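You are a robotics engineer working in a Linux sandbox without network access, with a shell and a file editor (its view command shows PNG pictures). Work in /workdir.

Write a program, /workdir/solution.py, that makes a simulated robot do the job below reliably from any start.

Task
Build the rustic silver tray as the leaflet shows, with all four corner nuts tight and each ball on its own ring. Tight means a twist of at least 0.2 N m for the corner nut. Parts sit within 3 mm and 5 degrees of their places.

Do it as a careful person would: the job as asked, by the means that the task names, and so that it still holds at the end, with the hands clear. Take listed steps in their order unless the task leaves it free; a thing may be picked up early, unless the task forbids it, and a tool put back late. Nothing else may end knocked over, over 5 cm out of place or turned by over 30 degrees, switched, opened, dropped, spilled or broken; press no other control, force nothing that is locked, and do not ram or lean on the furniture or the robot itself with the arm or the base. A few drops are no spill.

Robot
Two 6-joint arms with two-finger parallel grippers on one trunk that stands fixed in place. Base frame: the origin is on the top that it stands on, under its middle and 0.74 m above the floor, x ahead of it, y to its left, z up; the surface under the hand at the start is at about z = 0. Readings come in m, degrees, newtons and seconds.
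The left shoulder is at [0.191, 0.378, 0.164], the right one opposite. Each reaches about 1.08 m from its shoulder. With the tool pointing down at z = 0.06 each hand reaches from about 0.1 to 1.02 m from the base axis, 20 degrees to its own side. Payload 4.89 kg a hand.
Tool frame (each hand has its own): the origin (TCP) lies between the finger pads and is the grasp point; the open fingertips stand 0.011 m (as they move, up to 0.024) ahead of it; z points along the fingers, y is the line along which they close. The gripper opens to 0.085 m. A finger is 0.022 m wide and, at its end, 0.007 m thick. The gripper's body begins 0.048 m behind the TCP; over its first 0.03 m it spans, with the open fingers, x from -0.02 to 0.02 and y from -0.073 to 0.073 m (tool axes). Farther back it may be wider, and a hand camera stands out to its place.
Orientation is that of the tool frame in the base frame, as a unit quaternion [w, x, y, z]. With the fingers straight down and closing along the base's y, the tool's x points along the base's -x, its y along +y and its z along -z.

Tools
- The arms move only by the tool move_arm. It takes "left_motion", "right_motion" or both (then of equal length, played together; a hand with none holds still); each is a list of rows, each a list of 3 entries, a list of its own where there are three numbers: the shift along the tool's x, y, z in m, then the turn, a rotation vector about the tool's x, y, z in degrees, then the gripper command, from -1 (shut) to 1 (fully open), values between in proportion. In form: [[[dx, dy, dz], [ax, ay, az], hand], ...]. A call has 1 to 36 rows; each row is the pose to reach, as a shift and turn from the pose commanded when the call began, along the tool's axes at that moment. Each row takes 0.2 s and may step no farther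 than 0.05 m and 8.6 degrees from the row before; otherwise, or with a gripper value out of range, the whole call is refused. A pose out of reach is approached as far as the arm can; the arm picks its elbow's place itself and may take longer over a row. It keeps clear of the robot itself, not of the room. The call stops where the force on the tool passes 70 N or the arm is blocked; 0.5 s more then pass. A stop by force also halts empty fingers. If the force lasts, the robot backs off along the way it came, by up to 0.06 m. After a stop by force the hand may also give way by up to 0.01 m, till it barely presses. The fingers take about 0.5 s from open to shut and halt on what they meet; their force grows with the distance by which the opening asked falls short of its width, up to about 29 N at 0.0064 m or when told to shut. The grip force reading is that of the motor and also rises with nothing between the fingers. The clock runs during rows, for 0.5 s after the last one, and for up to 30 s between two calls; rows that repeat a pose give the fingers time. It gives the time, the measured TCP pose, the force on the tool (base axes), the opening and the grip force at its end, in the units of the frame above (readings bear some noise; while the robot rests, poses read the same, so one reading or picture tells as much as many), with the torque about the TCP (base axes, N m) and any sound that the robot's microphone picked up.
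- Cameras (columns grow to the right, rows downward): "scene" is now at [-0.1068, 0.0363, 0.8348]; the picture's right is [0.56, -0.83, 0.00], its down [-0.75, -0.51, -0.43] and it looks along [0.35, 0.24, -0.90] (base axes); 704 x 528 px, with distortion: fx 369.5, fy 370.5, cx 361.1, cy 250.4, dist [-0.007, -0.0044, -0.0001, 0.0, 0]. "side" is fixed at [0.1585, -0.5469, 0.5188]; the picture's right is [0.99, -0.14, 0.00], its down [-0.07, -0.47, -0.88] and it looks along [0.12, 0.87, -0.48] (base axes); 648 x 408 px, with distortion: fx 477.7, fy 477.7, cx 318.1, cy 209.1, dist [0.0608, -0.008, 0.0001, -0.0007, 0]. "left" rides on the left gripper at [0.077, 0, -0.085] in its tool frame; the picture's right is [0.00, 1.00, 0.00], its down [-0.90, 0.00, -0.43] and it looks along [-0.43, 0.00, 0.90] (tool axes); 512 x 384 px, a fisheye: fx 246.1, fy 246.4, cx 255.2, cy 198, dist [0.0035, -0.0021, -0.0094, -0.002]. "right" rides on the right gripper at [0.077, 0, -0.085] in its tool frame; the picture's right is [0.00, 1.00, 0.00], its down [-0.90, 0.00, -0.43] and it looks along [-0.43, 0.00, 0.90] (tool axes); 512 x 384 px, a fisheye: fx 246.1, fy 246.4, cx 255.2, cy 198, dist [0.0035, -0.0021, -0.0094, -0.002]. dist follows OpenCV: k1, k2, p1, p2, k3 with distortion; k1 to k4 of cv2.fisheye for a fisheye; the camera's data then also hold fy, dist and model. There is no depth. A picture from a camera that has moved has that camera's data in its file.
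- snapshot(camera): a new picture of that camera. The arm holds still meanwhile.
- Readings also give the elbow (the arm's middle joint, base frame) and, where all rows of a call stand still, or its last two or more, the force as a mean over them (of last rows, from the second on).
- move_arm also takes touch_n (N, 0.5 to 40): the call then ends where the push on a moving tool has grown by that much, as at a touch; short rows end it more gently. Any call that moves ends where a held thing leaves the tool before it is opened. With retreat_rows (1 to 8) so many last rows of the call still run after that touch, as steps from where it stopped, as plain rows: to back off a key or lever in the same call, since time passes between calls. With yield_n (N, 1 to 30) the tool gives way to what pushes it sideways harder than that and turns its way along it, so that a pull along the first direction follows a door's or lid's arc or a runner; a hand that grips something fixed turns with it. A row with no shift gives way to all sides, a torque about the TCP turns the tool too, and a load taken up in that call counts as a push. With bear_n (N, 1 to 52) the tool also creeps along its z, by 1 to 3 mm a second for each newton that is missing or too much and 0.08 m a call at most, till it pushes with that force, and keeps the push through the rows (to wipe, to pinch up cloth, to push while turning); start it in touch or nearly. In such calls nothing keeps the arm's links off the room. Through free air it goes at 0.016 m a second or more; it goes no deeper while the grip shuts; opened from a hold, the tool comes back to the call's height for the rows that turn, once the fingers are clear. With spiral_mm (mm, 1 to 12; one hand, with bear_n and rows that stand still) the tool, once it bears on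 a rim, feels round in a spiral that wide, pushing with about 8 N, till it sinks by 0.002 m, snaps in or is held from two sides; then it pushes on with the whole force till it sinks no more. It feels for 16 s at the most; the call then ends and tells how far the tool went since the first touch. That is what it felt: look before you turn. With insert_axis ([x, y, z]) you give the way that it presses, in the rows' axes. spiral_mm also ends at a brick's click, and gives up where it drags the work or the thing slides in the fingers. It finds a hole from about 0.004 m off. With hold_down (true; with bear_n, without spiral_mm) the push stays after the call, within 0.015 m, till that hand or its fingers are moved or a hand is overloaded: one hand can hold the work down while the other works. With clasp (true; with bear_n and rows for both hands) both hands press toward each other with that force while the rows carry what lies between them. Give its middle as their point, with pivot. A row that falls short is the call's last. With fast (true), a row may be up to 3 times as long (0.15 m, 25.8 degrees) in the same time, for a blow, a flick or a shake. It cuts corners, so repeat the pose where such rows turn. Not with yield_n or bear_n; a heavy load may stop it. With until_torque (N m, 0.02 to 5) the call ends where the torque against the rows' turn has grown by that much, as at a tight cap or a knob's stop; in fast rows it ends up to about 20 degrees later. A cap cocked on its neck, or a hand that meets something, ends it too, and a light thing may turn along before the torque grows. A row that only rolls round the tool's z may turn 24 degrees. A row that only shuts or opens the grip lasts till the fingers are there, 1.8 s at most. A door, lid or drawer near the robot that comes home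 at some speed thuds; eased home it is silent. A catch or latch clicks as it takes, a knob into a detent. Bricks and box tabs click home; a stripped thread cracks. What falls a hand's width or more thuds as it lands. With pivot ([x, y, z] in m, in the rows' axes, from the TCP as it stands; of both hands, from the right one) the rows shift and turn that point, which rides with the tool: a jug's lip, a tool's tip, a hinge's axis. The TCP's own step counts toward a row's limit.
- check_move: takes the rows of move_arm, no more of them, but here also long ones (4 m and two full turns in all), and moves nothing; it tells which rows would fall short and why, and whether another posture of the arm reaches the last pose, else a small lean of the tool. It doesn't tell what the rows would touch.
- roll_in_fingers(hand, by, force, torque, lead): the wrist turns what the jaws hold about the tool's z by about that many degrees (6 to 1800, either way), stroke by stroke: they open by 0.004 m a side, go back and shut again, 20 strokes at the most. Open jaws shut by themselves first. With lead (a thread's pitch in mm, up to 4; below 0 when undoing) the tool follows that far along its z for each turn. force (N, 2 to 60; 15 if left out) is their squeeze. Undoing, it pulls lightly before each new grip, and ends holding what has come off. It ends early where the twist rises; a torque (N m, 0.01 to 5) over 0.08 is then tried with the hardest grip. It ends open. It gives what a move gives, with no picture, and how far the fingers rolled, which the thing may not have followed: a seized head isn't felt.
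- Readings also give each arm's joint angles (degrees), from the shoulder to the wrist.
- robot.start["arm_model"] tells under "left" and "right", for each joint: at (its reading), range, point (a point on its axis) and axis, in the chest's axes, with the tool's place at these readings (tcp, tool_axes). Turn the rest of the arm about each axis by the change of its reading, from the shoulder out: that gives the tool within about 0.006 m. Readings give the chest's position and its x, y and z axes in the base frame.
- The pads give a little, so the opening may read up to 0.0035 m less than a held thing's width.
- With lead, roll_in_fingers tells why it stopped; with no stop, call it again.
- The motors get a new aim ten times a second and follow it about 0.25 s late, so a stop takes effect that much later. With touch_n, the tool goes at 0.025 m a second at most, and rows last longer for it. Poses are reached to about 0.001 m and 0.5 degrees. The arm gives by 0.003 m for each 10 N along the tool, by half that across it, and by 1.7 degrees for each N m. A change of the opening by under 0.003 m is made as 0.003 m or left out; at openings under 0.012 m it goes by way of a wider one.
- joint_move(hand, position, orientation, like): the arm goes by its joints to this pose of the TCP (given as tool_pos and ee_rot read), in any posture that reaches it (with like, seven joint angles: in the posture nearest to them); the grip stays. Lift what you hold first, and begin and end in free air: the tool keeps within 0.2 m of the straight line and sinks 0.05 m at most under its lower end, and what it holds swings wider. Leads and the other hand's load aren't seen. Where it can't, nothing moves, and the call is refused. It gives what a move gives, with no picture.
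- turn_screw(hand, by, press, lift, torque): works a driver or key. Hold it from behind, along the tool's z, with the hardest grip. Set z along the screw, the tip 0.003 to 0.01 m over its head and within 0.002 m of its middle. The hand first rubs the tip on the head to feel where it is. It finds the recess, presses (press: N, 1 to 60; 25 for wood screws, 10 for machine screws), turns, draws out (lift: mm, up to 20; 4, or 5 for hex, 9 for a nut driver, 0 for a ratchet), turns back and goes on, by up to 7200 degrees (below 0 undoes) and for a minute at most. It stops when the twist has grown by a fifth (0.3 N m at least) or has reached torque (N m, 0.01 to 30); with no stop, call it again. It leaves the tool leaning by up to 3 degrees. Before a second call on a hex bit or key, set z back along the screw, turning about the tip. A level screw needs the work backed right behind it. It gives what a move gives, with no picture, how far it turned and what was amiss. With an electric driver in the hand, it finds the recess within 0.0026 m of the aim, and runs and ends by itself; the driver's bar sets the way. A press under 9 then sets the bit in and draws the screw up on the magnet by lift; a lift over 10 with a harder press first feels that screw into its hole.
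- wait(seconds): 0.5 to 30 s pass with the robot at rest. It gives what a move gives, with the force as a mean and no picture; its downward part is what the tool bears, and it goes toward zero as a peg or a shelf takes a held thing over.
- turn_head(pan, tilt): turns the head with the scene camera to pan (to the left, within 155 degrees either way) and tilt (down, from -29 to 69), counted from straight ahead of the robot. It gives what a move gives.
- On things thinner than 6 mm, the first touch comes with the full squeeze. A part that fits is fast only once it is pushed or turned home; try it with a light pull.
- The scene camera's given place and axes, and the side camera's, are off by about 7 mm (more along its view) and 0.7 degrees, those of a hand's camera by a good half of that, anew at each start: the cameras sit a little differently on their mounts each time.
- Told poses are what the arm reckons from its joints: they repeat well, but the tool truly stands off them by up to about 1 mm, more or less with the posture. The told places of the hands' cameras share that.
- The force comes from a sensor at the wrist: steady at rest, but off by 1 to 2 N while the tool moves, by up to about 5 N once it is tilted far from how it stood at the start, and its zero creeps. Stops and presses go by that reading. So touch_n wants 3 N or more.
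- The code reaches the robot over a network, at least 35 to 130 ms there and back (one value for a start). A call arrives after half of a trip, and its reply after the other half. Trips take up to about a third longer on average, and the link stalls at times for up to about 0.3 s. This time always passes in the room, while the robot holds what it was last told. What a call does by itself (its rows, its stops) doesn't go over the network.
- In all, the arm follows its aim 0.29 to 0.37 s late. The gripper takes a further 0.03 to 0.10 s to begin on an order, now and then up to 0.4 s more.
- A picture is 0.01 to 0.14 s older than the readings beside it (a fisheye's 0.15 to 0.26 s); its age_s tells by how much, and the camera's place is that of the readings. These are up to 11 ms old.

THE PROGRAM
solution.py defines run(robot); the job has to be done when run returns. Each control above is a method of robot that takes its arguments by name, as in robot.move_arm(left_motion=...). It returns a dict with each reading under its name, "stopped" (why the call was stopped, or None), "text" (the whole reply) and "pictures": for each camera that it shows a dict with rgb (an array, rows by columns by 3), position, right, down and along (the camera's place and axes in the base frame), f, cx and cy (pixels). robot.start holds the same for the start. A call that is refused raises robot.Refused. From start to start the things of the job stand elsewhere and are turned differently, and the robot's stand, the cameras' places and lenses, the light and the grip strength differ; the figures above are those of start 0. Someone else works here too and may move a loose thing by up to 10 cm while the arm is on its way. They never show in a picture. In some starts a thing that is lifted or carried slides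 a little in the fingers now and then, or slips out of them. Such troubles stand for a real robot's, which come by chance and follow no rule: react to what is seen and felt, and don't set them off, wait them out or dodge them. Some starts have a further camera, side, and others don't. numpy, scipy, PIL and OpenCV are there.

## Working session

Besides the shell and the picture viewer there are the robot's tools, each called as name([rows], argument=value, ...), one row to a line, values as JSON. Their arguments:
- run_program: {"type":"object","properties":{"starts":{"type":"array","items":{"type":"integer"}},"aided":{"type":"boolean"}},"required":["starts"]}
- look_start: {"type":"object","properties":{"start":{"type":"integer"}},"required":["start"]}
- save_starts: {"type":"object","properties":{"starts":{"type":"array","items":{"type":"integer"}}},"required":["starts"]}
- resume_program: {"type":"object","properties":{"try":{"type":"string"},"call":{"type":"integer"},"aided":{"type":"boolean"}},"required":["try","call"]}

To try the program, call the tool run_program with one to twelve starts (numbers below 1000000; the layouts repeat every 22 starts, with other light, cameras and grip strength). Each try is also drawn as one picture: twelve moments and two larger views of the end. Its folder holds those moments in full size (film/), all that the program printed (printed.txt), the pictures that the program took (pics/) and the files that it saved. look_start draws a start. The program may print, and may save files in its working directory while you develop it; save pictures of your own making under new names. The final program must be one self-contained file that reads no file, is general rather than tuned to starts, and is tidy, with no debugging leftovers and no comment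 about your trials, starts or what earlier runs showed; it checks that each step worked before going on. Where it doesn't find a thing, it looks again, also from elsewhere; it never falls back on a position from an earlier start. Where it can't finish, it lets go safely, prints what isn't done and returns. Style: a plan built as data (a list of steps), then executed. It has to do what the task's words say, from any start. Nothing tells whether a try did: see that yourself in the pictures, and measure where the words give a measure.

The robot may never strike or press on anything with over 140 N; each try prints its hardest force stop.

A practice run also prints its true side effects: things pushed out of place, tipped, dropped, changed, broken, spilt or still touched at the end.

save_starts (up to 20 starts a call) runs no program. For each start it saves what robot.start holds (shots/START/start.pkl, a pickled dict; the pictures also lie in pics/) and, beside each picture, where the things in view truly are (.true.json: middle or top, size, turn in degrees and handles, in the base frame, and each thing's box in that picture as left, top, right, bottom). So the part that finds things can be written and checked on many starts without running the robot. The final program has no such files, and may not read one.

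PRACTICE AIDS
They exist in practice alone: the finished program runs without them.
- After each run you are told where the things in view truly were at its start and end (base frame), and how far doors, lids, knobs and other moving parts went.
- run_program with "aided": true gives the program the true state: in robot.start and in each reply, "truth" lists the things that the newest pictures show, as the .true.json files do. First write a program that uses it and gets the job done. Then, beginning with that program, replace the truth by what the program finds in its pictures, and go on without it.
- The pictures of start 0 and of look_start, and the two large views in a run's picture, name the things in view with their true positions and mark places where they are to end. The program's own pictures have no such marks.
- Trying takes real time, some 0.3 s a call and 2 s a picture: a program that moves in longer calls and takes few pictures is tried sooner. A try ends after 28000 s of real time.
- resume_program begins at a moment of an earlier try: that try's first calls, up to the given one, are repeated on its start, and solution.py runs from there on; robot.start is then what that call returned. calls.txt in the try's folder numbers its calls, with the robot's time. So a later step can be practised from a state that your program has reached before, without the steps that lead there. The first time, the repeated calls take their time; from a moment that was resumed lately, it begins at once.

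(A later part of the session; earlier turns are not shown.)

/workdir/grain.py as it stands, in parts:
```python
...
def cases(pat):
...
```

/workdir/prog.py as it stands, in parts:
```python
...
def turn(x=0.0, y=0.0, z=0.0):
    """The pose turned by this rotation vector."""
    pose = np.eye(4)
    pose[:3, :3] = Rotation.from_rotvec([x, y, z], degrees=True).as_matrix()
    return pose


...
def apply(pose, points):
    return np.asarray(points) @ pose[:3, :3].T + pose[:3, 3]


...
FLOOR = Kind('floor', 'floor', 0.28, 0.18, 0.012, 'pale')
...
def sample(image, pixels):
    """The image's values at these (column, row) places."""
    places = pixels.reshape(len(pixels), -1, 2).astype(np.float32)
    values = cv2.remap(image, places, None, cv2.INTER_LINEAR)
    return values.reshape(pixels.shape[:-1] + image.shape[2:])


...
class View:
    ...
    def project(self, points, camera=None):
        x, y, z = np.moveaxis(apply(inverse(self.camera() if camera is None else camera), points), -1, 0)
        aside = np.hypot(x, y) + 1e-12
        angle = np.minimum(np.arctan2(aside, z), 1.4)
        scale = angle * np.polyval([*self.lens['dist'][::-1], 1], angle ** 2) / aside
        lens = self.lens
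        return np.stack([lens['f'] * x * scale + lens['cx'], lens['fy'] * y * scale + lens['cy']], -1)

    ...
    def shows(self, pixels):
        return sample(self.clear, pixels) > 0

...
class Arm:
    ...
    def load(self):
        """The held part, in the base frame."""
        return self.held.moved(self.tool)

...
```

```bash
cd /workdir && cat src/1_parts.py && cat src/7_plan.py && ls start0/pics && python3 - <<'E'
import json,glob
for g in sorted(glob.glob('shots/0/pics/000_scene.true.json')):
    T=json.load(open(g));T=T.get('things',T) if isinstance(T,dict) else T
    for t in T: print(t)
E
```

```text
"""Builds the rustic silver tray: slats, handles, cap nuts, rings and balls, in the leaflet's order.

Everything is found by fitting the parts' outlines to the pictures of the hand cameras.
Lengths are in metres, angles in degrees, and poses are 4 x 4 matrices in the base frame.
"""
import copy
import functools
import itertools
from dataclasses import dataclass, replace

import cv2
import numpy as np
from scipy import fft, ndimage
from scipy.spatial.transform import Rotation


# ---------------------------------------------------------------- poses

def shift(x=0.0, y=0.0, z=0.0):
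    pose = np.eye(4)
    pose[:3, 3] = x, y, z
    return pose


def turn(x=0.0, y=0.0, z=0.0):
    """The pose turned by this rotation vector."""
    pose = np.eye(4)
    pose[:3, :3] = Rotation.from_rotvec([x, y, z], degrees=True).as_matrix()
    return pose


def twist(values):
    return shift(*values[:3]) @ turn(*values[3:])


def untwist(pose):
    return np.r_[pose[:3, 3], Rotation.from_matrix(pose[:3, :3]).as_rotvec(degrees=True)]


def apply(pose, points):
    return np.asarray(points) @ pose[:3, :3].T + pose[:3, 3]


def unit(vectors):
    return vectors / (np.linalg.norm(vectors, axis=-1, keepdims=True) + 1e-12)


def wrap(angle):
    return (angle + 180) % 360 - 180


def yaw_of(pose):
    return np.degrees(np.arctan2(-pose[0, 1], pose[1, 1]))


def tilt_of(pose):
    return np.degrees(np.arccos(min(1.0, abs(pose[2, 2]))))


def level(pose, z=0.0):
    """The pose laid level at this height."""
    return shift(*pose[:2, 3], z) @ turn(z=yaw_of(pose))


def apart(pose, other):
    """The level distance between two poses."""
    return np.linalg.norm(pose[:2, 3] - other[:2, 3])


inverse = np.linalg.inv


# ---------------------------------------------------------------- the parts of the kit

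@dataclass(frozen=True)
class Kind:
    """A sort of part. Its frame lies in the middle of its underside, x along its length.

    A part that has toppled is a kind of its own, which names the upright one and the angle by which it tipped.
    """
    name: str
    shape: str
    length: float
    width: float
    height: float
    colour: str
    upright: 'Kind' = None
    tip: float = 0.0


FLOOR = Kind('floor', 'floor', 0.28, 0.18, 0.012, 'pale')
TRAY = Kind('tray', 'tray', 0.28, 0.18, 0.012, 'pale')
PEG = Kind('peg', 'peg', 0.026, 0.026, 0.004, 'brown')
LONG_SLAT = Kind('long slat', 'slat', 0.28, 0.022, 0.012, 'pale')
SHORT_SLAT = Kind('short slat', 'slat', 0.18, 0.022, 0.012, 'brown')
HANDLE = Kind('handle', 'slat', 0.18, 0.022, 0.012, 'brown')
NUT = Kind('cap nut', 'nut', 0.026, 0.026, 0.024, 'silver')
RING = Kind('ring', 'ring', 0.038, 0.038, 0.015, 'black')
WHITE_BALL = Kind('white ball', 'ball', 0.046, 0.046, 0.046, 'pale')
LARGE_BALL = Kind('large silver ball', 'ball', 0.056, 0.056, 0.056, 'silver')
SMALL_BALL = Kind('small silver ball', 'ball', 0.040, 0.040, 0.040, 'silver')
GOLD_BALL = Kind('gold ball', 'ball', 0.043, 0.043, 0.043, 'gold')

TOPPLED = [Kind(f'toppled {kind.name}', 'toppled', *size, kind.colour, kind, tip) for kind, tip, size in [
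    (LONG_SLAT, 90, (0.28, 0.012, 0.022)), (SHORT_SLAT, 90, (0.18, 0.012, 0.022)), (HANDLE, 90, (0.18, 0.012, 0.022)),
    (RING, 90, (0.038, 0.015, 0.038)),
    (NUT, 90, (0.024, 0.026, 0.026)), (NUT, 121, (0.027, 0.026, 0.028)), (NUT, 180, (0.026, 0.026, 0.024))]]
# A cap nut in a tight spot, which is fetched out whichever way it lies.
STRAY_NUT = replace(NUT, name='stray cap nut', upright=NUT)

POSTS = [(0.125, 0.075), (-0.125, 0.075), (-0.125, -0.075), (0.125, -0.075)]
PEGS = [(-0.082, 0.012), (-0.027, -0.021), (0.027, 0.021), (0.082, -0.012)]
POST_TOP, POST_SHOULDER, POST_RADIUS = 0.071, 0.06, 0.004
HOLE_INSET, HOLE_RADIUS, RING_BORE = 0.015, 0.0048, 0.0144
BAR_HALF, BAR_HEIGHT, BAR_RADIUS = 0.04, 0.039, 0.005
NUT_PROFILE, NUT_BORE = [(0.0103, 0.0), (0.0133, 0.0023), (0.0133, 0.0146), (0.0088, 0.0215), (0.0052, 0.024)], 0.0044
MAT_TOP = 0.008

# Bounds on log brightness, log red/green and log green/blue, each relative to the bench's wood.
COLOURS = {
    'pale': ([-0.25, -0.26, -0.45], [1.0, -0.05, -0.10]),
    'silver': ([-0.35, -0.30, -0.50], [1.0, -0.04, -0.10]),
    'brown': ([-1.3, 0.02, -0.22], [-0.1, 0.30, 0.12]),
    'black': ([-2.5, -0.35, -0.50], [-0.2, -0.03, -0.10]),
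    'gold': ([-0.6, -0.12, 0.20], [0.8, 0.25, 1.5]),
    'bench': ([-0.7, -0.06, -0.12], [0.5, 0.06, 0.12]),
}
# The mix of red, green and blue in which a colour exceeds what usually lies round it.
EXCESS = {'pale': (-0.5, 0, 1), 'silver': (-0.5, 0, 1), 'brown': (1, 0, -1.5), 'gold': (1, 0, -1.5),
          'black': (-1, -1, -1), 'any': (0, 0, 0)}


@dataclass(eq=False)
class Thing:
    """A part at a pose. Its marks are things fixed to it, posed in its frame, by which it is seen."""
    kind: Kind
    pose: np.ndarray
    score: float = 0.0
    marks: tuple = ()

    def moved(self, change):
        return replace(self, pose=change @ self.pose)


def circle(radius, z, centre=(0.0, 0.0), count=32):
    """Points and tangents of a level circle, clockwise from above."""
    angles = np.linspace(0, 2 * np.pi, count, endpoint=False)
    outward = np.c_[np.cos(angles), np.sin(angles), np.zeros(count)]
    return outward * radius + [*centre, z], np.cross(outward, [0, 0, 1.0])


def box(low, high):
    return np.array(list(itertools.product(*zip(low, high))), float)


BAR_CORNERS = box([-BAR_HALF - BAR_RADIUS, -BAR_RADIUS, HANDLE.height],
                  [BAR_HALF + BAR_RADIUS, BAR_RADIUS, BAR_HEIGHT + BAR_RADIUS])


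def lathe(profile):
    return np.vstack([circle(radius, z, count=48)[0] for radius, z in profile])


def holes(kind):
    return [(side * (kind.length / 2 - HOLE_INSET), 0.0) for side in (1, -1)]


def part_of(kind):
    return kind.upright or kind


def ways_to_lie(kind):
    return [kind] + [other for other in TOPPLED if other.upright is kind]


@functools.lru_cache
def tipped(kind, angle):
    """The pose of a part that is tipped by this angle and touches the level z = 0 under its middle."""
    pose = (turn(y=angle) if kind is NUT else turn(x=angle)) @ shift(z=-kind.height / 2)
    return shift(z=-apply(pose, corners(kind))[:, 2].min()) @ pose


def stance(kind):
    """The pose of the part itself in the frame of a kind, which differs once it has toppled."""
    return tipped(part_of(kind), kind.tip)


def has_bar(kind):
    return part_of(kind) is HANDLE


def is_round(kind):
    return kind.length == kind.width


def bar_axis(kind):
    return apply(stance(kind), np.linspace([-0.028, 0, BAR_HEIGHT], [0.028, 0, BAR_HEIGHT], 10))


def corners(kind):
    """Points whose convex hull is the body of a part, without a handle's bar or the floor's posts."""
    radius = kind.width / 2
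    if kind.upright:
        return apply(stance(kind), corners(kind.upright))
    if kind.shape == 'ball':
        angles = np.linspace(0, np.pi, 9)
        return lathe(zip(radius * np.sin(angles), radius * (1 - np.cos(angles))))
    if kind.shape == 'nut':
        return lathe(NUT_PROFILE)
    if kind.shape in ('ring', 'peg'):
        return lathe([(radius, 0), (radius, kind.height)])
    return box([-kind.length / 2, -radius, 0], [kind.length / 2, radius, kind.height])


def hulls(thing):
    """The corners of the convex bodies that a thing is made of, in the base frame; of the tray, only the posts."""
    if thing.kind is TRAY:
        return [apply(thing.pose @ shift(*post), lathe([(POST_RADIUS, 0), (POST_RADIUS, POST_TOP)])) for post in POSTS]
    bar = [apply(thing.pose @ stance(thing.kind), BAR_CORNERS)] if has_bar(thing.kind) else []
    return [apply(thing.pose, corners(thing.kind))] + bar


@functools.lru_cache
def nut_facets():
    """The outward normals of a cap nut's facets, its underside first, and their distances from its origin."""
    profile = np.array([(0, 0), *NUT_PROFILE, (0, NUT.height)])
    planes = [(*turn(z=angle)[:2, 0] * rise, -run, rise * radius - run * z)
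              for (radius, z), (run, rise) in zip(profile, unit(np.diff(profile, axis=0)))
              for angle in range(0, 360, 30 if rise else 360)]
    return np.float32(planes)[:, :3], np.float32(planes)[:, 3]


def render_nut(pose, eye, points):
    """Looks from the eye through these points at a cap nut, which is a dull mirror.

    Returns where the nut is met, how much of the bright room it mirrors there, and its normals; its bore is blank.
    """
    normals, distances = nut_facets()
    eye = apply(inverse(pose), eye).astype(np.float32)
    rays = unit(apply(inverse(pose), points) - eye).astype(np.float32)
    slants = rays @ normals.T + 1e-12
    depths = (distances - normals @ eye) / slants
    entries = np.where(slants < 0, depths, -9)
    facet, depth = entries.argmax(axis=-1), entries.max(axis=-1)
    met = depth < np.where(slants > 0, depths, 9).min(axis=-1)
    bore = (facet == 0) & (np.linalg.norm((eye + rays * depth[..., None])[..., :2], axis=-1) < NUT_BORE)
    normals = normals[facet] * (met & ~bore)[..., None]
    upward = (rays - 2 * (rays * normals).sum(axis=-1, keepdims=True) * normals) @ pose[2, :3]
    return met, (met & ~bore) * np.clip((upward + 0.85) / 0.9, 0, 1), normals


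def silhouette(points, eye, count):
    """Evenly spread points and tangents on the outline of a convex body, as seen from the eye."""
    along = unit(points.mean(axis=0) - eye)
    across = unit(np.cross(along, np.eye(3)[np.argmin(abs(along))]))
    rays = points - eye
    flat = np.c_[rays @ across, rays @ np.cross(along, across)] / np.maximum(rays @ along, 1e-3)[:, None]
    loop = points[cv2.convexHull(flat.astype(np.float32), returnPoints=False).ravel()]
    sides = np.roll(loop, -1, axis=0) - loop
    ends = np.cumsum(np.linalg.norm(sides, axis=1))
    places = (np.arange(count) + 0.5) * ends[-1] / count
    index = np.searchsorted(ends, places)
    tangents = unit(sides[index])
    return loop[index] + sides[index] - tangents * (ends[index] - places)[:, None], tangents


def join(curves):
    return tuple(np.vstack(column) for column in zip(*curves))


def edge(curve, colour, keep=slice(None)):
    """A curve, or a piece of it, with the colour that is expected on its inner side."""
    points, tangents = curve[0][keep], curve[1][keep]
    return points, tangents, np.tile(EXCESS[colour], (len(points), 1))


def walls_shown(curve, eye):
    """For each point of a level rim: how wide the wall under it looks, per height of wall."""
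    return (np.cross([0, 0, 1.0], curve[1]) * (eye - curve[0])).sum(axis=1) / eye[2]


def outline(kind, eye):
    """The edges that a part shows to an eye in its own frame, in groups."""
    radius, top = kind.width / 2, kind.height
    if kind.shape == 'tray':
        return []
    if kind.shape == 'ball':
        sight = eye - [0, 0, radius]
        share = radius / max(np.linalg.norm(sight), 1.1 * radius)
        facing = Rotation.align_vectors([sight], [[0, 0, 1]])[0]
        points, tangents = circle(radius * np.sqrt(1 - share ** 2), radius * share, count=48)
        return [edge((facing.apply(points) + [0, 0, radius], facing.apply(tangents)), 'any')]
    rim = silhouette(corners(kind), eye, max(40, round(kind.length * 500)))
    if kind.shape == 'nut':
        return [join([edge(rim, kind.colour), edge(circle(*NUT_PROFILE[-2]), kind.colour)])]
    if kind.shape == 'ring':
        outer, foot = circle(radius, top), circle(RING_BORE, 0.0)
        wall = walls_shown(outer, eye)
        lower = rim[0][:, 2] < top - 1e-6
        return [join([edge(circle(RING_BORE, top), 'black'), edge(outer, 'pale', wall > 0.12),
                      edge(outer, 'black', wall < 0.12), edge(rim, 'black', lower), edge(foot, 'pale', wall < -0.2)])]
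    if kind.shape == 'floor':
        return [edge(rim, kind.colour, rim[0][:, 2] > top - 1e-6)]
    if kind.length < 0.1:
        return [edge(rim, kind.colour)]
    face = silhouette(box([-kind.length / 2, -radius, top], [kind.length / 2, radius, top]), eye, len(rim[0]))
    walled = walls_shown(face, eye) > 0.15
    if kind.upright:
        ends, foot = abs(face[1][:, 0]) < 0.7, (rim[0][:, 2] < 1e-4) & (abs(rim[1][:, 0]) > 0.7)
        sides = [edge(face, kind.colour, ~walled & ~ends), edge(face, 'pale', walled & ~ends), edge(rim, 'any', foot)]
        groups = [join(sides), edge(face, 'any', ends)]
    else:
        groups = [join([edge(face, kind.colour, ~walled), edge(face, 'pale', walled)]),
                  join(edge(circle(HOLE_RADIUS, top, hole, 24), 'black') for hole in holes(kind))]
    if has_bar(kind):
        axis = bar_axis(kind)
        aside = unit(np.cross(eye - axis[0], [1.0, 0, 0])) * BAR_RADIUS
        groups.append(join(edge((axis + side * aside, np.tile([side, 0.0, 0], (10, 1))), 'silver') for side in (1, -1)))
    return groups


def edges_of(thing, eye):
    """The outline of a thing together with that of its marks, less their holes, in its own frame."""
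    marks = [(mark.pose, *curve) for mark in thing.marks
             for curve in outline(mark.kind, apply(inverse(mark.pose), eye))[::2]]
    return outline(thing.kind, eye) + [(apply(pose, points), tangents @ pose[:3, :3].T, excess)
                                       for pose, points, tangents, excess in marks]


def patches(kind):
    """Groups of points at which a part shows a colour, each with that colour."""
    top = kind.height
    if kind.shape in ('floor', 'tray'):
        return [(circle(0.052, top)[0], kind.colour)]
    if kind.length > 0.1:
        half = np.linspace([0.05 if kind is HANDLE else 0.0, 0, top], [kind.length / 2 - 0.024, 0, top], 12)
        return [(half, kind.colour), (half * [-1, 1, 1], kind.colour)] + [(bar_axis(kind), 'silver')] * has_bar(kind)
    if kind.shape == 'ring':
        return [(circle((kind.width / 2 + RING_BORE) / 2, top)[0], kind.colour)]
    z = 0.5 * top if kind.shape == 'ball' else 0.9 * top
    return [(lathe([(share * kind.width, z) for share in (0.09, 0.18, 0.27)]), kind.colour)]


# ---------------------------------------------------------------- the gripper's shape

def finger_reach(gap):
    """How far the fingertips stand ahead of the TCP at this opening."""
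    return np.sqrt(0.05715 ** 2 - (gap / 2 - 0.005) ** 2) - 0.0321


def gripper_boxes(gap):
    """Boxes in the tool frame that cover the pads, the fingers, the knuckles and the palm."""
    tip, inner = finger_reach(gap), gap / 2
    halves = [([-0.011, inner, tip - 0.014], [0.011, inner + 0.007, tip]),
              ([-0.011, inner, tip - 0.04], [0.011, inner + 0.0125, tip - 0.014]),
              ([-0.016, inner, -0.048], [0.016, inner + 0.031, tip - 0.04]),
              ([-0.02, 0.0, -0.09], [0.02, 0.052 + inner / 2, -0.048])]
    return [box(low, high) * [1, side, 1] for low, high in halves for side in (1, -1)]


# ---------------------------------------------------------------- the plan

@dataclass
class Step:
    """One step of the job: a skill of the builder, with the kind of part and its place on the floor."""
    title: str
    skill: str
    arguments: tuple = ()


def make_plan():
    plan = [Step('find the parts', 'survey'), Step('lay the floor within reach', 'position_floor')]
    x, y = POSTS[0]
    for layer, kind in enumerate([LONG_SLAT, SHORT_SLAT, LONG_SLAT, HANDLE], 1):
        for count, side in enumerate((1, -1), 1):
            place = shift(0, side * y) if kind is LONG_SLAT else shift(side * x) @ turn(z=90)
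            place = shift(z=layer * FLOOR.height) @ place
            plan.append(Step(f'layer {layer}: {kind.name} {count}', 'fit_in', (kind, place)))
    for count, post in enumerate(POSTS, 1):
        plan.append(Step(f'cap nut {count}', 'fasten', (NUT, shift(*post, 5 * FLOOR.height))))
    for count, peg in enumerate(PEGS, 1):
        plan.append(Step(f'ring {count}', 'fit_in', (RING, shift(*peg, FLOOR.height))))
    balls = []
    for kind, peg in zip([WHITE_BALL, LARGE_BALL, SMALL_BALL, GOLD_BALL], PEGS):
        radius = kind.width / 2
        sunk = radius - np.sqrt(radius ** 2 - RING_BORE ** 2)
        balls.append((kind, shift(*peg, FLOOR.height + RING.height - sunk)))
    plan += [Step(kind.name, 'fit_in', (kind, place)) for kind, place in balls]
    plan += [Step(f'check the {kind.name}', 'check', (kind, place)) for kind, place in balls]
    return plan + [Step('take the hands away', 'withdraw')]


ATTEMPTS = 12


def carry_out(builder, step):
    """Tries a step, and again after clearing up whatever went wrong. Returns whether it was done."""
    builder.route = None
    for arm in builder.arms:
        arm.mishaps.clear()
    for attempt in range(ATTEMPTS):
        try:
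            if attempt:
                builder.recover()
            getattr(builder, step.skill)(*step.arguments)
            print('done:', step.title)
            return True
        except (Trouble, ValueError) as trouble:
            print(f'{step.title}: {trouble}')
    return False


def run(robot):
    builder, plan = Builder(robot), make_plan()
    for index, step in enumerate(plan):
        if not carry_out(builder, step):
            carry_out(builder, plan[-1])
            print('not done:', '; '.join(left.title for left in plan[index:-1] or [step]))
            return
    print('the tray is built')
000_left.json
000_left.png
000_right.json
000_right.png
000_scene.json
000_scene.png
000_side.json
000_side.png
{'name': 'plank floor', 'centre': [0.296, 0.332, 0.035], 'size': [0.28, 0.18, 0.07], 'yaw': -89.0, 'tilt': 0, 'foot_top_z': [0.0, 0.071], 'box': [317, 158, 420, 270]}
{'name': 'long slat', 'centre': [0.318, 0.53, 0.014], 'size': [0.28, 0.022, 0.012], 'yaw': 0.0, 'tilt': 0, 'foot_top_z': [0.008, 0.02], 'box': [319, 137, 336, 159]}
{'name': 'long slat', 'centre': [0.318, 0.576, 0.014], 'size': [0.28, 0.022, 0.012], 'yaw': 0.0, 'tilt': 0, 'foot_top_z': [0.008, 0.02], 'box': [254, 130, 323, 197]}
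{'name': 'long slat', 'centre': [0.318, 0.622, 0.014], 'size': [0.28, 0.022, 0.012], 'yaw': 0.0, 'tilt': 0, 'foot_top_z': [0.008, 0.02], 'box': [239, 157, 274, 194]}
{'name': 'long slat', 'centre': [0.318, 0.668, 0.014], 'size': [0.28, 0.022, 0.012], 'yaw': 0.0, 'tilt': 0, 'foot_top_z': [0.008, 0.02], 'box': [227, 143, 269, 186]}
{'name': 'short slat', 'centre': [0.303, 0.714, 0.014], 'size': [0.18, 0.022, 0.012], 'yaw': 0.0, 'tilt': 0, 'foot_top_z': [0.008, 0.02], 'box': [223, 129, 264, 170]}
{'name': 'short slat', 'centre': [0.353, 0.778, 0.014], 'size': [0.18, 0.022, 0.012], 'yaw': 174.0, 'tilt': 0, 'foot_top_z': [0.008, 0.02], 'box': [217, 112, 258, 146]}
{'name': 'tray handle', 'centre': [0.303, 0.132, 0.03], 'size': [0.18, 0.022, 0.044], 'yaw': 0.0, 'tilt': 0, 'foot_top_z': [0.008, 0.052], 'box': [400, 223, 446, 283]}
{'name': 'tray handle', 'centre': [0.303, 0.082, 0.03], 'size': [0.18, 0.022, 0.044], 'yaw': 0.0, 'tilt': 0, 'foot_top_z': [0.008, 0.052], 'box': [418, 234, 464, 296]}
{'name': 'ball ring', 'centre': [0.177, -0.024, 0.016], 'size': [0.038, 0.038, 0.015], 'yaw': 119.0, 'tilt': 0, 'foot_top_z': [0.008, 0.023], 'box': [446, 322, 464, 340]}
{'name': 'white plastered ball', 'centre': [0.208, -0.093, 0.033], 'size': [0.046, 0.046, 0.046], 'yaw': -90.0, 'tilt': 0, 'foot_top_z': [0.01, 0.056], 'box': [481, 324, 503, 347]}
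{'name': 'ball ring', 'centre': [0.299, -0.029, 0.016], 'size': [0.038, 0.038, 0.015], 'yaw': -90.0, 'tilt': 0, 'foot_top_z': [0.008, 0.023], 'box': [473, 281, 491, 298]}
{'name': 'large silver ball', 'centre': [0.281, -0.093, 0.039], 'size': [0.056, 0.056, 0.056], 'yaw': -90.0, 'tilt': 0, 'foot_top_z': [0.011, 0.067], 'box': [494, 296, 520, 321]}
{'name': 'ball ring', 'centre': [0.372, -0.029, 0.016], 'size': [0.038, 0.038, 0.015], 'yaw': -90.0, 'tilt': 0, 'foot_top_z': [0.008, 0.023], 'box': [488, 257, 505, 275]}
{'name': 'small silver ball', 'centre': [0.354, -0.093, 0.029], 'size': [0.04, 0.04, 0.04], 'yaw': -90.0, 'tilt': 0, 'foot_top_z': [0.009, 0.049], 'box': [510, 276, 529, 293]}
{'name': 'ball ring', 'centre': [0.445, -0.029, 0.016], 'size': [0.038, 0.038, 0.015], 'yaw': -90.0, 'tilt': 0, 'foot_top_z': [0.008, 0.023], 'box': [501, 236, 518, 252]}
```

View /workdir/start0/pics/000_scene.png

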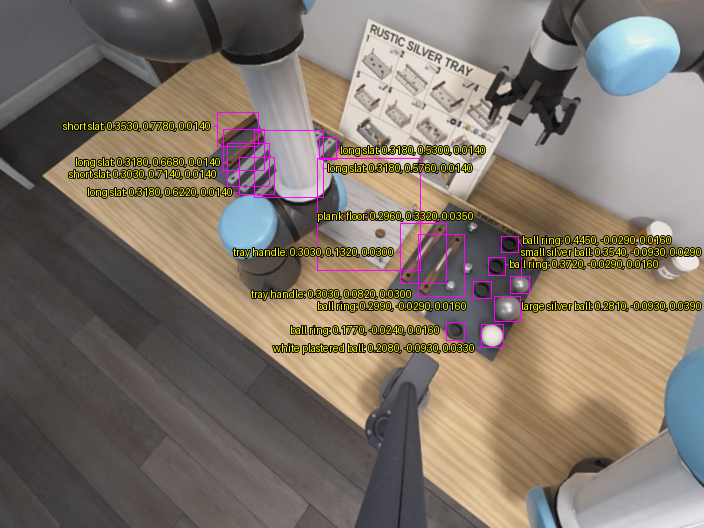

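```bash
cd /workdir && ls v | head -80 && cat > g2.py <<'E'
from grain import *
STREAKS=[(0.014,0.0765),(0.035,0.061),(-0.095,-0.0415),(-0.006,-0.0725),(-0.065,-0.0415),(-0.085,-0.066),(-0.095,-0.0495),(-0.04,0.046)]
def grain_match(pose,view):
    lines=np.array([np.linspace([x-0.015,y,FLOOR.height],[x+0.015,y,FLOOR.height],16) for x,y in STREAKS])
    px=[view.project(apply(pose,lines+[0,a,0])) for a in (-0.003,0,0.003)]
    l,m,r=[sample(view.tones,p)[...,0] for p in px]
    return np.mean(np.clip(l+r-2*m,-.3,.3)*view.shows(px[1]))
if __name__=='__main__':
  import sys
  for pat in sys.argv[1:]:
    for run,p,views in cases(pat):
        a=[grain_match(p,v) for v in views];b=[grain_match(p@turn(z=180),v) for v in views]
        print(run,np.round(a,3),np.round(b,3),round(sum(a)-sum(b),3))
E
time python3 g2.py 'runs/046_*' 'runs/052_*'
```

```text
a.png
a.txt
b.txt
ev1.pkl
m1.png
m2.png
runs/046_start56 [0.15 0.21 0.22 0.16] [-0.03 -0.04 -0.04 -0.03] 0.89
runs/046_start56 [0.14 0.23 0.16 0.2 ] [-0.01 -0.05 -0.02 -0.04] 0.848
runs/046_start57 [0.11 0.14 0.16 0.1 ] [-0.03 -0.03 -0.04 -0.03] 0.638
runs/046_start57 [0.2  0.19 0.2  0.18] [-0.04 -0.04 -0.03 -0.04] 0.919
runs/046_start63 [0.13 0.23 0.17 0.16] [-0.03 -0.04 -0.04 -0.03] 0.837
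runs/046_start63 [0.16 0.2  0.16 0.17] [-0.04 -0.04 -0.04 -0.03] 0.823
runs/046_start66 [0.14 0.17 0.21 0.12] [-0.03 -0.04 -0.05 -0.04] 0.797
runs/046_start66 [0.23 0.17 0.23 0.21] [-0.04 -0.04 -0.03 -0.05] 0.998
runs/046_start67 [0.18 0.23 0.24 0.17] [-0.04 -0.05 -0.04 -0.04] 0.983
runs/046_start67 [0.18 0.21 0.14 0.18] [-0.04 -0.04 -0.03 -0.03] 0.849
runs/046_start68 [0.15 0.22 0.21 0.2 ] [-0.04 -0.04 -0.03 -0.04] 0.927
runs/046_start68 [0.2  0.22 0.22 0.17] [-0.03 -0.04 -0.04 -0.04] 0.967
runs/046_start69 [0.17 0.19 0.22 0.16] [-0.03 -0.04 -0.04 -0.04] 0.88
runs/046_start69 [0.12 0.18 0.17 0.12] [-0.03 -0.04 -0.04 -0.03] 0.737
runs/046_start73 [0.18 0.21 0.23 0.16] [-0.05 -0.05 -0.05 -0.04] 0.967
runs/046_start73 [0.17 0.17 0.2  0.2 ] [-0.05 -0.04 -0.03 -0.05] 0.911
runs/046_start76 [0.16 0.22 0.2  0.2 ] [-0.03 -0.05 -0.04 -0.03] 0.924
runs/046_start76 [0.2  0.22 0.23 0.19] [-0.04 -0.05 -0.04 -0.04] 1.016
runs/046_start81 [0.14 0.17 0.19 0.14] [-0.02 -0.04 -0.04 -0.03] 0.77
runs/046_start81 [0.18 0.21 0.19 0.14] [-0.04 -0.04 -0.04 -0.02] 0.854
runs/046_start83 [0.09 0.04 0.18 0.1 ] [-0.02 -0.02 -0.04 -0.03] 0.524
runs/046_start83 [0.19 0.17 0.21 0.18] [-0.04 -0.04 -0.03 -0.04] 0.899
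runs/046_start84 [0.14 0.19 0.21 0.14] [-0.03 -0.04 -0.04 -0.03] 0.812
runs/046_start84 [0.22 0.22 0.17 0.21] [-0.04 -0.05 -0.03 -0.04] 0.972
runs/052_start67 [0.18 0.22 0.24 0.17] [-0.04 -0.05 -0.04 -0.04] 0.982
runs/052_start67 [0.18 0.21 0.14 0.19] [-0.04 -0.04 -0.04 -0.03] 0.864
runs/052_start70 [0.21 0.23 0.23 0.22] [-0.04 -0.05 -0.05 -0.04] 1.07
runs/052_start70 [0.21 0.23 0.16 0.22] [-0.05 -0.04 -0.05 -0.05] 0.994
runs/052_start71 [0.13 0.23 0.21 0.21] [-0.04 -0.05 -0.04 -0.04] 0.946
runs/052_start71 [0.2  0.21 0.22 0.18] [-0.04 -0.05 -0.04 -0.04] 0.968
runs/052_start72 [0.12 0.16 0.19 0.12] [-0.02 -0.04 -0.03 -0.03] 0.701
runs/052_start72 [0.17 0.18 0.15 0.16] [-0.03 -0.04 -0.03 -0.04] 0.8
runs/052_start74 [0.15 0.17 0.19 0.14] [-0.02 -0.04 -0.03 -0.03] 0.79
runs/052_start74 [0.16 0.21 0.22 0.15] [-0.04 -0.04 -0.05 -0.04] 0.891
runs/052_start75 [0.14 0.19 0.22 0.15] [-0.04 -0.04 -0.05 -0.04] 0.873
runs/052_start75 [0.22 0.17 0.23 0.2 ] [-0.05 -0.05 -0.04 -0.05] 1.002
runs/052_start77 [0.13 0.19 0.15 0.15] [-0.03 -0.04 -0.02 -0.03] 0.752
runs/052_start77 [0.18 0.22 0.22 0.21] [-0.04 -0.05 -0.04 -0.04] 0.992
runs/052_start78 [0.18 0.22 0.24 0.19] [-0.04 -0.05 -0.04 -0.04] 0.989
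runs/052_start78 [0.19 0.19 0.16 0.17] [-0.04 -0.04 -0.03 -0.03] 0.852
runs/052_start79 [0.15 0.18 0.21 0.15] [-0.04 -0.04 -0.05 -0.04] 0.86
runs/052_start79 [0.23 0.2  0.23 0.22] [-0.04 -0.04 -0.04 -0.05] 1.046
runs/052_start80 [0.16 0.19 0.21 0.16] [-0.05 -0.04 -0.04 -0.04] 0.899
runs/052_start80 [0.22 0.18 0.22 0.21] [-0.04 -0.04 -0.03 -0.05] 0.981
runs/052_start82 [0.16 0.2  0.23 0.14] [-0.03 -0.04 -0.04 -0.03] 0.869
runs/052_start82 [0.15 0.2  0.08 0.2 ] [-0.04 -0.04 -0.02 -0.04] 0.762
runs/052_start85 [0.14 0.25 0.19 0.18] [-0.04 -0.05 -0.05 -0.03] 0.93
runs/052_start85 [0.18 0.2  0.17 0.17] [-0.04 -0.04 -0.05 -0.04] 0.893
real	0m9.624s
user	0m8.197s
sys	0m0.429s
```

```bash
cd /workdir && grep -n "tray.pose\b.*=\|self.tray =\|bench.tray =\|\.tray = " src/*.py | head -30; sed -n 1,140p src/6_*.py
```

```text
src/5_bench.py:21:        self.tray = None
src/5_bench.py:49:        self.mounted, self.tray = things, replace(self.tray, kind=TRAY, marks=marks)
src/5_bench.py:65:        boards = (self.tray.pose @ shift(z=FLOOR.height / 2), halves, 0.0)
src/5_bench.py:141:        self.tray = distinct(floors)[0]
src/5_bench.py:178:        self.tray = floor
src/5_bench.py:187:        self.tray = replace(tray, pose=level(tray.pose))
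src/5_bench.py:202:                    self.tray = replace(tray, pose=level(tray.pose))
src/5_bench.py:250:        for point in sorted([self.tray.pose[:2, 3], *points], key=lambda point: apart(shift(*point), last_seen)):
src/6_skills.py:32:        poses = slides[:, :, None] @ np.array([self.tray.pose @ turn(z=yaw) for yaw in 6.5 * steps])
src/6_skills.py:65:        if self.track([arm.look()]) and np.linalg.norm(self.tray.pose[:2] - path[0][:2], axis=0).max() < 0.02:
src/6_skills.py:74:                self.tray = replace(self.tray, pose=level(arm.tool @ inverse(grip)))
src/6_skills.py:86:        if self.post_strain(self.tray.pose) >= 100:
src/6_skills.py:353:        views = self.look_twice(arm, (self.tray.pose @ place)[:2, 3], height=0.2)


# ---------------------------------------------------------------- handling the parts

LINE_UP_HEIGHT = POST_TOP + 0.006
TOLERANCE = {'slat': 0.0007, 'nut': 0.0005, 'ring': 0.0006, 'ball': 0.002}
THREAD_PITCH, STROKE_GAP = 0.00125, 0.034
SNUG_TORQUE, TIGHT_TORQUE, AIMED_TORQUE = 0.14, 0.2, 0.26
NUT_GRIP = next(grips(NUT))[1]


class Builder(Bench):
    """The skills that the plan's steps call on."""

    def __init__(self, robot):
        super().__init__(robot)
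        self.vacated = []
        self.route = None
        self.fallen = None

    def post_strain(self, floors):
        """The cost of working on the four posts of a floor at each of these poses."""
        posts = (floors @ np.array([(*post, 0, 1) for post in POSTS]).T)[..., :2, :]
        out = np.array([np.linalg.norm(posts - arm.base[:, None], axis=-2) for arm in self.arms])
        costs = np.interp(out, [0.229, 0.233, 0.28, 0.5, 0.55, 0.888, 0.892], [10, 1.5, 0, 0, 4, 5, 12]).min(axis=0)
        return (costs + np.interp(out.min(axis=0), [SHOULDER_SWEEP, SHOULDER_SWEEP + 0.01], [100, 0])).sum(axis=-1)

    def floor_path(self):
        """The poses by which the floor slides and turns over bare bench to where its posts are easiest to reach."""
        steps = np.arange(-16, 17)
        slides = np.array([[shift(x, y) for y in 0.01 * steps] for x in 0.01 * steps])
        poses = slides[:, :, None] @ np.array([self.tray.pose @ turn(z=yaw) for yaw in 6.5 * steps])
        gaps = [floor_gap(poses, thing) - 0.02 for thing in self.loose if not self.on_tray(thing)]
        room = np.min([self.margin(FLOOR, poses), *gaps], axis=0)
        toll = np.interp(room, [-0.1, 0.002, 0.003, 0.02], [20, 1, 0.07, 0])
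        lengths = 0.03 * np.linalg.norm(np.indices((3, 3, 3)) - 1, axis=0)
        effort = np.full(room.shape, 1e6)
        effort[16, 16, 16] = 0
        for _ in range(80):
            effort = np.minimum(effort, ndimage.grey_erosion(effort, structure=-lengths, mode='nearest') + toll)
        cramp = np.interp(room, [-0.01, 0.009, 0.01, 0.026], [60, 11, 1, 0])
        cost = effort + self.post_strain(poses) + cramp + 0.8 * (effort > 0)
        cells = [np.array(np.unravel_index(cost.argmin(), cost.shape))]
        effort = np.pad(effort, 1, constant_values=1e6)
        while (cells[-1] != 16).any():
            x, y, yaw = cells[-1]
            around = effort[x:x + 3, y:y + 3, yaw:yaw + 3] + np.where(lengths > 0, lengths, 1e6)
            cells.append(cells[-1] + np.unravel_index(around.argmin(), around.shape) - 1)
        return [poses[tuple(cell)] for cell in reversed(cells)]

    def slide_floor(self, path):
        """Takes the floor by a middle peg along the path, as far as one grip allows."""
        obstacles, gap, options = self.obstacles(), PEG.width + 0.012, []
        for arm, peg, spin in itertools.product(self.arms, BARE_PEGS[1:3], spins(PEG)):
            grip = peg.pose @ spin @ shift(z=finger_reach(gap)) @ DOWN
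            way = list(itertools.takewhile(lambda tool: arm.leeway(tool) > 0.002, (floor @ grip for floor in path)))
            if len(way) > 1:
                cost = strain(arm, way[0], gap, obstacles) + self.blindness(way[0]) + apart(way[-1], shift(*arm.base))
                options.append((cost - len(way), arm, grip, len(way)))
        if not options:
            raise Trouble('no peg of the floor is within reach')
        _, arm, grip, count = min(options, key=lambda option: option[0])
        self.use(arm).opening = gap
        arm.travel(arm.raised(path[0] @ grip, HOVER_HEIGHT))
        if self.track([arm.look()]) and np.linalg.norm(self.tray.pose[:2] - path[0][:2], axis=0).max() < 0.02:
            arm.settle(shift(z=0.012) @ self.tray.pose @ grip, 0.001)
            arm.lower(shift(z=-0.004) @ self.tray.pose @ grip)
            arm.go(shift(z=0.001) @ arm.tool)
            arm.set_opening(0.0)
            if abs(arm.gap - PEG.width) < 0.004:
                grip = inverse(self.tray.pose) @ arm.tool
                way = [floor @ grip for floor in path[1:count]]
                arm.play([pose for ends in zip([arm.tool, *way], way) for pose in line(*ends, 0.008)], touch_n=15)
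                self.tray = replace(self.tray, pose=level(arm.tool @ inverse(grip)))
            arm.set_opening(gap)
            arm.go(arm.raised(arm.tool, HOVER_HEIGHT))
        self.find_tray(arm)

    def position_floor(self):
        """Moves the floor to where every post is within reach and clear of the arms' shoulders."""
        for _ in range(4):
            path = self.floor_path()
            if len(path) == 1:
                break
            self.slide_floor(path)
        if self.post_strain(self.tray.pose) >= 100:
            raise Trouble('the floor still lies too near an arm')

    def blindness(self, tool):
        """The cost of the tray's marks that the camera would not see from above this tool pose."""
        x, y, _ = apply(inverse(tool) @ self.tray.pose, [mark.pose[:3, 3] for mark in self.tray.marks]).T
        return 0.25 * np.sum((x < -0.06) | (x > 0.135) | (abs(y) > 0.2))

    def route_to_tray(self, thing, place):
        at_goal = self.obstacles(thing)

        def drawback(arm, _, tool):
            if thing.kind is not NUT:
                return self.blindness(tool)
            first, last = stroke_range(arm, tool, at_goal) if tilt_of(tool) < 1 else (0, 0)
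            if last - first <= 40:
                return np.inf
            return self.blindness(tool) + 200 / (last - first) + 0.005 * abs(first + last)

        goals = landings(thing.kind, self.tray.pose @ place)
        return best_route(self.arms, thing, goals, self.obstacles(thing, signs=True), at_goal, drawback)

    def free_spots(self, kind, near):
        """Poses for a part to be set down, where others lay or on bare bench; first those with room and near a pose."""
        grid = [shift(x, y) @ turn(z=yaw) for y in np.arange(-0.7, 0.701, 0.04) for x in (0.26, 0.32, 0.38)
                for yaw in ((0,) if is_round(kind) else (0, 90))]
        bare = [spot for spot in grid if self.margin(kind, spot) > 0.025]
        vacated = [level(thing.pose, thing.pose[2, 3]) for thing in self.vacated if thing.kind.length >= kind.length]
        obstacles, tray, spots = self.obstacles(signs=True), self.solids([]), []
        for spot in vacated + bare:
            points = apply(spot, spine(kind))
            room = min(obstacles.distance(points), tray.distance(points) - 0.03) - kind.width / 2
            if room > 0.015:
                spots.append((apart(spot, near) + 5 * max(0.0, (0.06 if is_round(kind) else 0.02) - room), spot))
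        return [spot for _, spot in sorted(spots, key=lambda entry: entry[0])]

    def route_to_bench(self, thing, place):
        """The way for a thing to a spot from which, upright, it can best go on to its place; or None."""
        kind, obstacles, routes = part_of(thing.kind), self.obstacles(thing, signs=True), []
        dead_end = 30 if thing.kind is not kind or self.hemmed_in(thing) else np.inf
        for spot in self.free_spots(kind, thing.pose)[:40]:
            onward = min(cost_of(self.route_to_tray(Thing(kind, spot), place)), dead_end)
            route = onward < np.inf and best_route(self.arms, thing, landings(thing.kind, spot), obstacles, obstacles,
                                                   lambda _, goal, tool: awkwardness(thing.kind, goal, tool), True)
            if route:
                routes.append(replace(route, cost=route.cost + onward + len(routes)))
                if len(routes) > 5:
                    break
        if not routes and kind is NUT and thing.kind in TOPPLED:
            thing.kind = STRAY_NUT
            return self.route_to_bench(thing, place)
        return min(routes, key=cost_of, default=None)

    def choose(self, kind, place):
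        """The route for the next part of a kind, and whether it leads straight to the place.
```

```bash
cd /workdir && ls runs | head -30; for r in runs/001* runs/002* runs/003*; do echo $r; ls $r/pics | head -40 | tr '\n' ' '; echo; done; ls pics | head; cat exp1.py | head -60
```

```text
002_start0
003_start0
004_start0
005_start0
006_start0
008_start10
008_start14
008_start15
008_start16
008_start17
008_start18
008_start28
008_start3
008_start7
008_start8
009_start16
010_start16
011_start16
012_start5
013_start16
014_start16
015_start16
016_start16
017_start16
018_start16
019_start16
020_start16
021_start16
022_start7
023_start3
runs/001*

runs/002_start0
000_left.json 000_left.png 000_right.json 000_right.png 000_scene.json 000_scene.png 000_side.json 000_side.png 004_right.json 004_right.png 007_right.json 007_right.png 009_right.json 009_right.png 011_right.json 011_right.png 013_right.json 013_right.png 016_right.json 016_right.png 018_right.json 018_right.png 020_right.json 020_right.png 023_right.json 023_right.png 025_right.json 025_right.png 027_right.json 027_right.png 030_right.json 030_right.png 032_right.json 032_right.png 034_right.json 034_right.png 037_left.json 037_left.png 
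runs/003_start0
000_left.json 000_left.png 000_right.json 000_right.png 000_scene.json 000_scene.png 000_side.json 000_side.png 029_left.json 029_left.png 033_left.json 033_left.png 038_left.json 038_left.png 043_left.json 043_left.png 048_left.json 048_left.png 051_left.json 051_left.png 055_left.json 055_left.png 058_left.json 058_left.png 062_left.json 062_left.png 065_left.json 065_left.png 069_left.json 069_left.png 072_left.json 072_left.png 076_left.json 076_left.png 080_left.json 080_left.png 083_left.json 083_left.png 087_left.json 087_left.png 
import devrun
from devrun import *
def sweep(arm,angle,pace,zero,label):
    out=[];y0=yaw_of(arm.tool)
    for pose in helix(arm.tool,angle,pace):
        arm.play([pose]);out.append('%.0f:%.0f'%(wrap(y0-yaw_of(arm.tool)),1000*(arm.torque-zero)))
    print(label,' '.join(out))
def screw(self,arm,place):
    seated = self.tray.pose @ place @ NUT_GRIP
    first, last = stroke_range(arm, seated, self.obstacles())
    seated[:2, 3] = arm.load().pose[:2, 3]
    start = seated @ turn(z=first)
    arm.go(shift(z=arm.tool[2, 3] - start[2, 3]) @ start)
    def regrip(off=0):
        s=start@turn(z=off)
        back = helix(arm.tool, wrap(yaw_of(arm.tool) - yaw_of(s) + 90) - 90, 23)
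        arm.play([arm.tool, *back, s, s, s], [STROKE_GAP] * (len(back) + 3) + [0.0])
    def snug():
        while not arm.play(helix(arm.tool, last - first, 23), until_torque=SNUG_TORQUE): regrip()
    def undo(label):
        arm.set_opening(STROKE_GAP);zero=arm.torque;regrip(60);sweep(arm,-30,2,zero,label);regrip()
    print(first,last)
    snug()
    pickle.dump(self,open('state99.pkl','wb'));print('state99 call',RB[0].n)
    undo('snug only')
    snug();arm.set_opening(STROKE_GAP);zero=arm.torque;regrip();sweep(arm,70,3,zero,'slow fwd');undo('slow')
    for n in (1,4):
        snug()
        for k in range(n): regrip();arm.play(helix(arm.tool,last-first,23))
        undo('quick x%d'%n)
    snug()
    for k in range(2): regrip();arm.play(helix(arm.tool,last-first,25),fast=True)
    undo('fast')
    snug();regrip(30)
    r=arm.robot.roll_in_fingers(hand=arm.hand,by=180,force=60,torque=.3,lead=1.25);arm.readings.update(r);print(r['text'][:600]);arm.opening=arm.gap
    undo('roll')
Builder.screw=screwls: cannot access 'runs/001*/pics': No such file or directory
```

```bash
cd /workdir && python3 - <<'E'
import glob,cv2,numpy as np
fs=sorted(glob.glob('runs/003_start0/pics/*_left.png'))+sorted(glob.glob('runs/002_start0/pics/*.png'))
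print(len(fs))
ims=[]
for f in fs:
    im=cv2.resize(cv2.imread(f),(160,120));cv2.putText(im,f.split('/')[1][:3]+'/'+f.split('/')[-1][:5],(2,12),0,.4,(0,0,255),1);ims.append(im)
while len(ims)%9: ims.append(np.zeros_like(ims[0]))
cv2.imwrite('v/m2.png',np.vstack([np.hstack(ims[i:i+9]) for i in range(0,len(ims),9)]))
E
```

```text
42
```

View /workdir/v/m2.png

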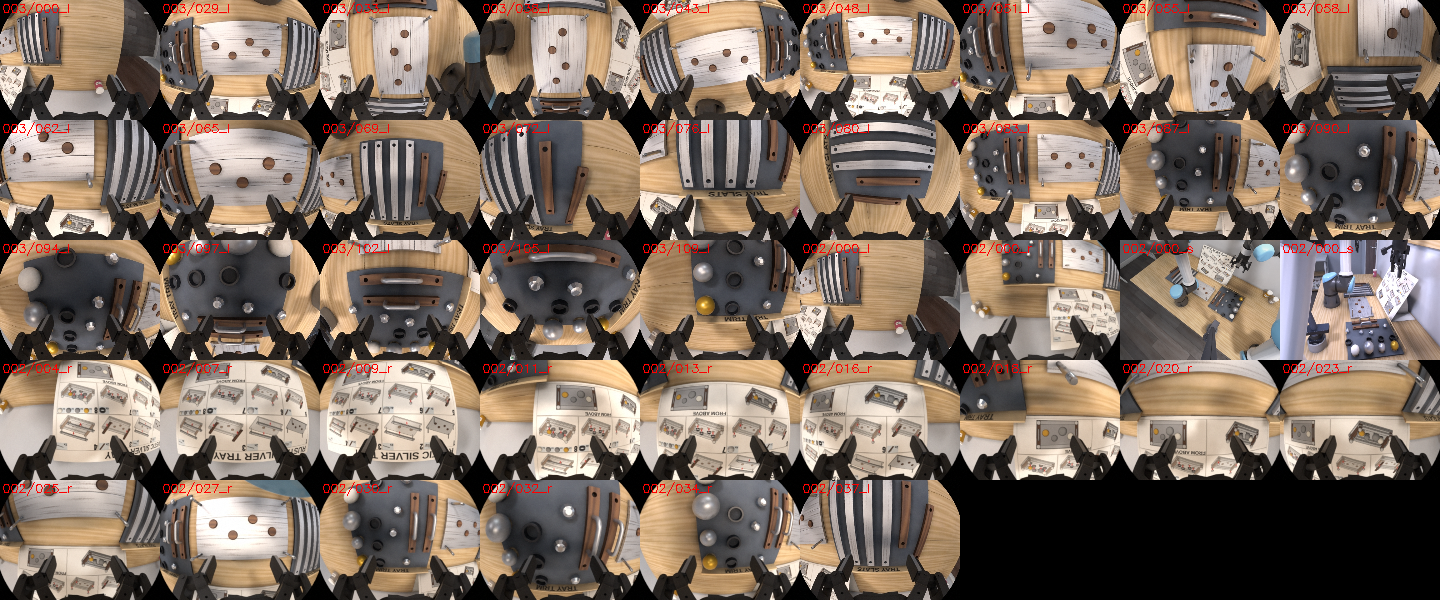

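```bash
cd /workdir && python3 - <<'E'
import cv2,numpy as np
a=[cv2.resize(cv2.rotate(cv2.imread(f'runs/002_start0/pics/{n}_right.png'),cv2.ROTATE_180)[120:384,60:460],None,fx=2.6,fy=2.6,interpolation=cv2.INTER_CUBIC) for n in ('011',)]
cv2.imwrite('v/m2.png',np.vstack(a))
E
```

```text
(no output)
```

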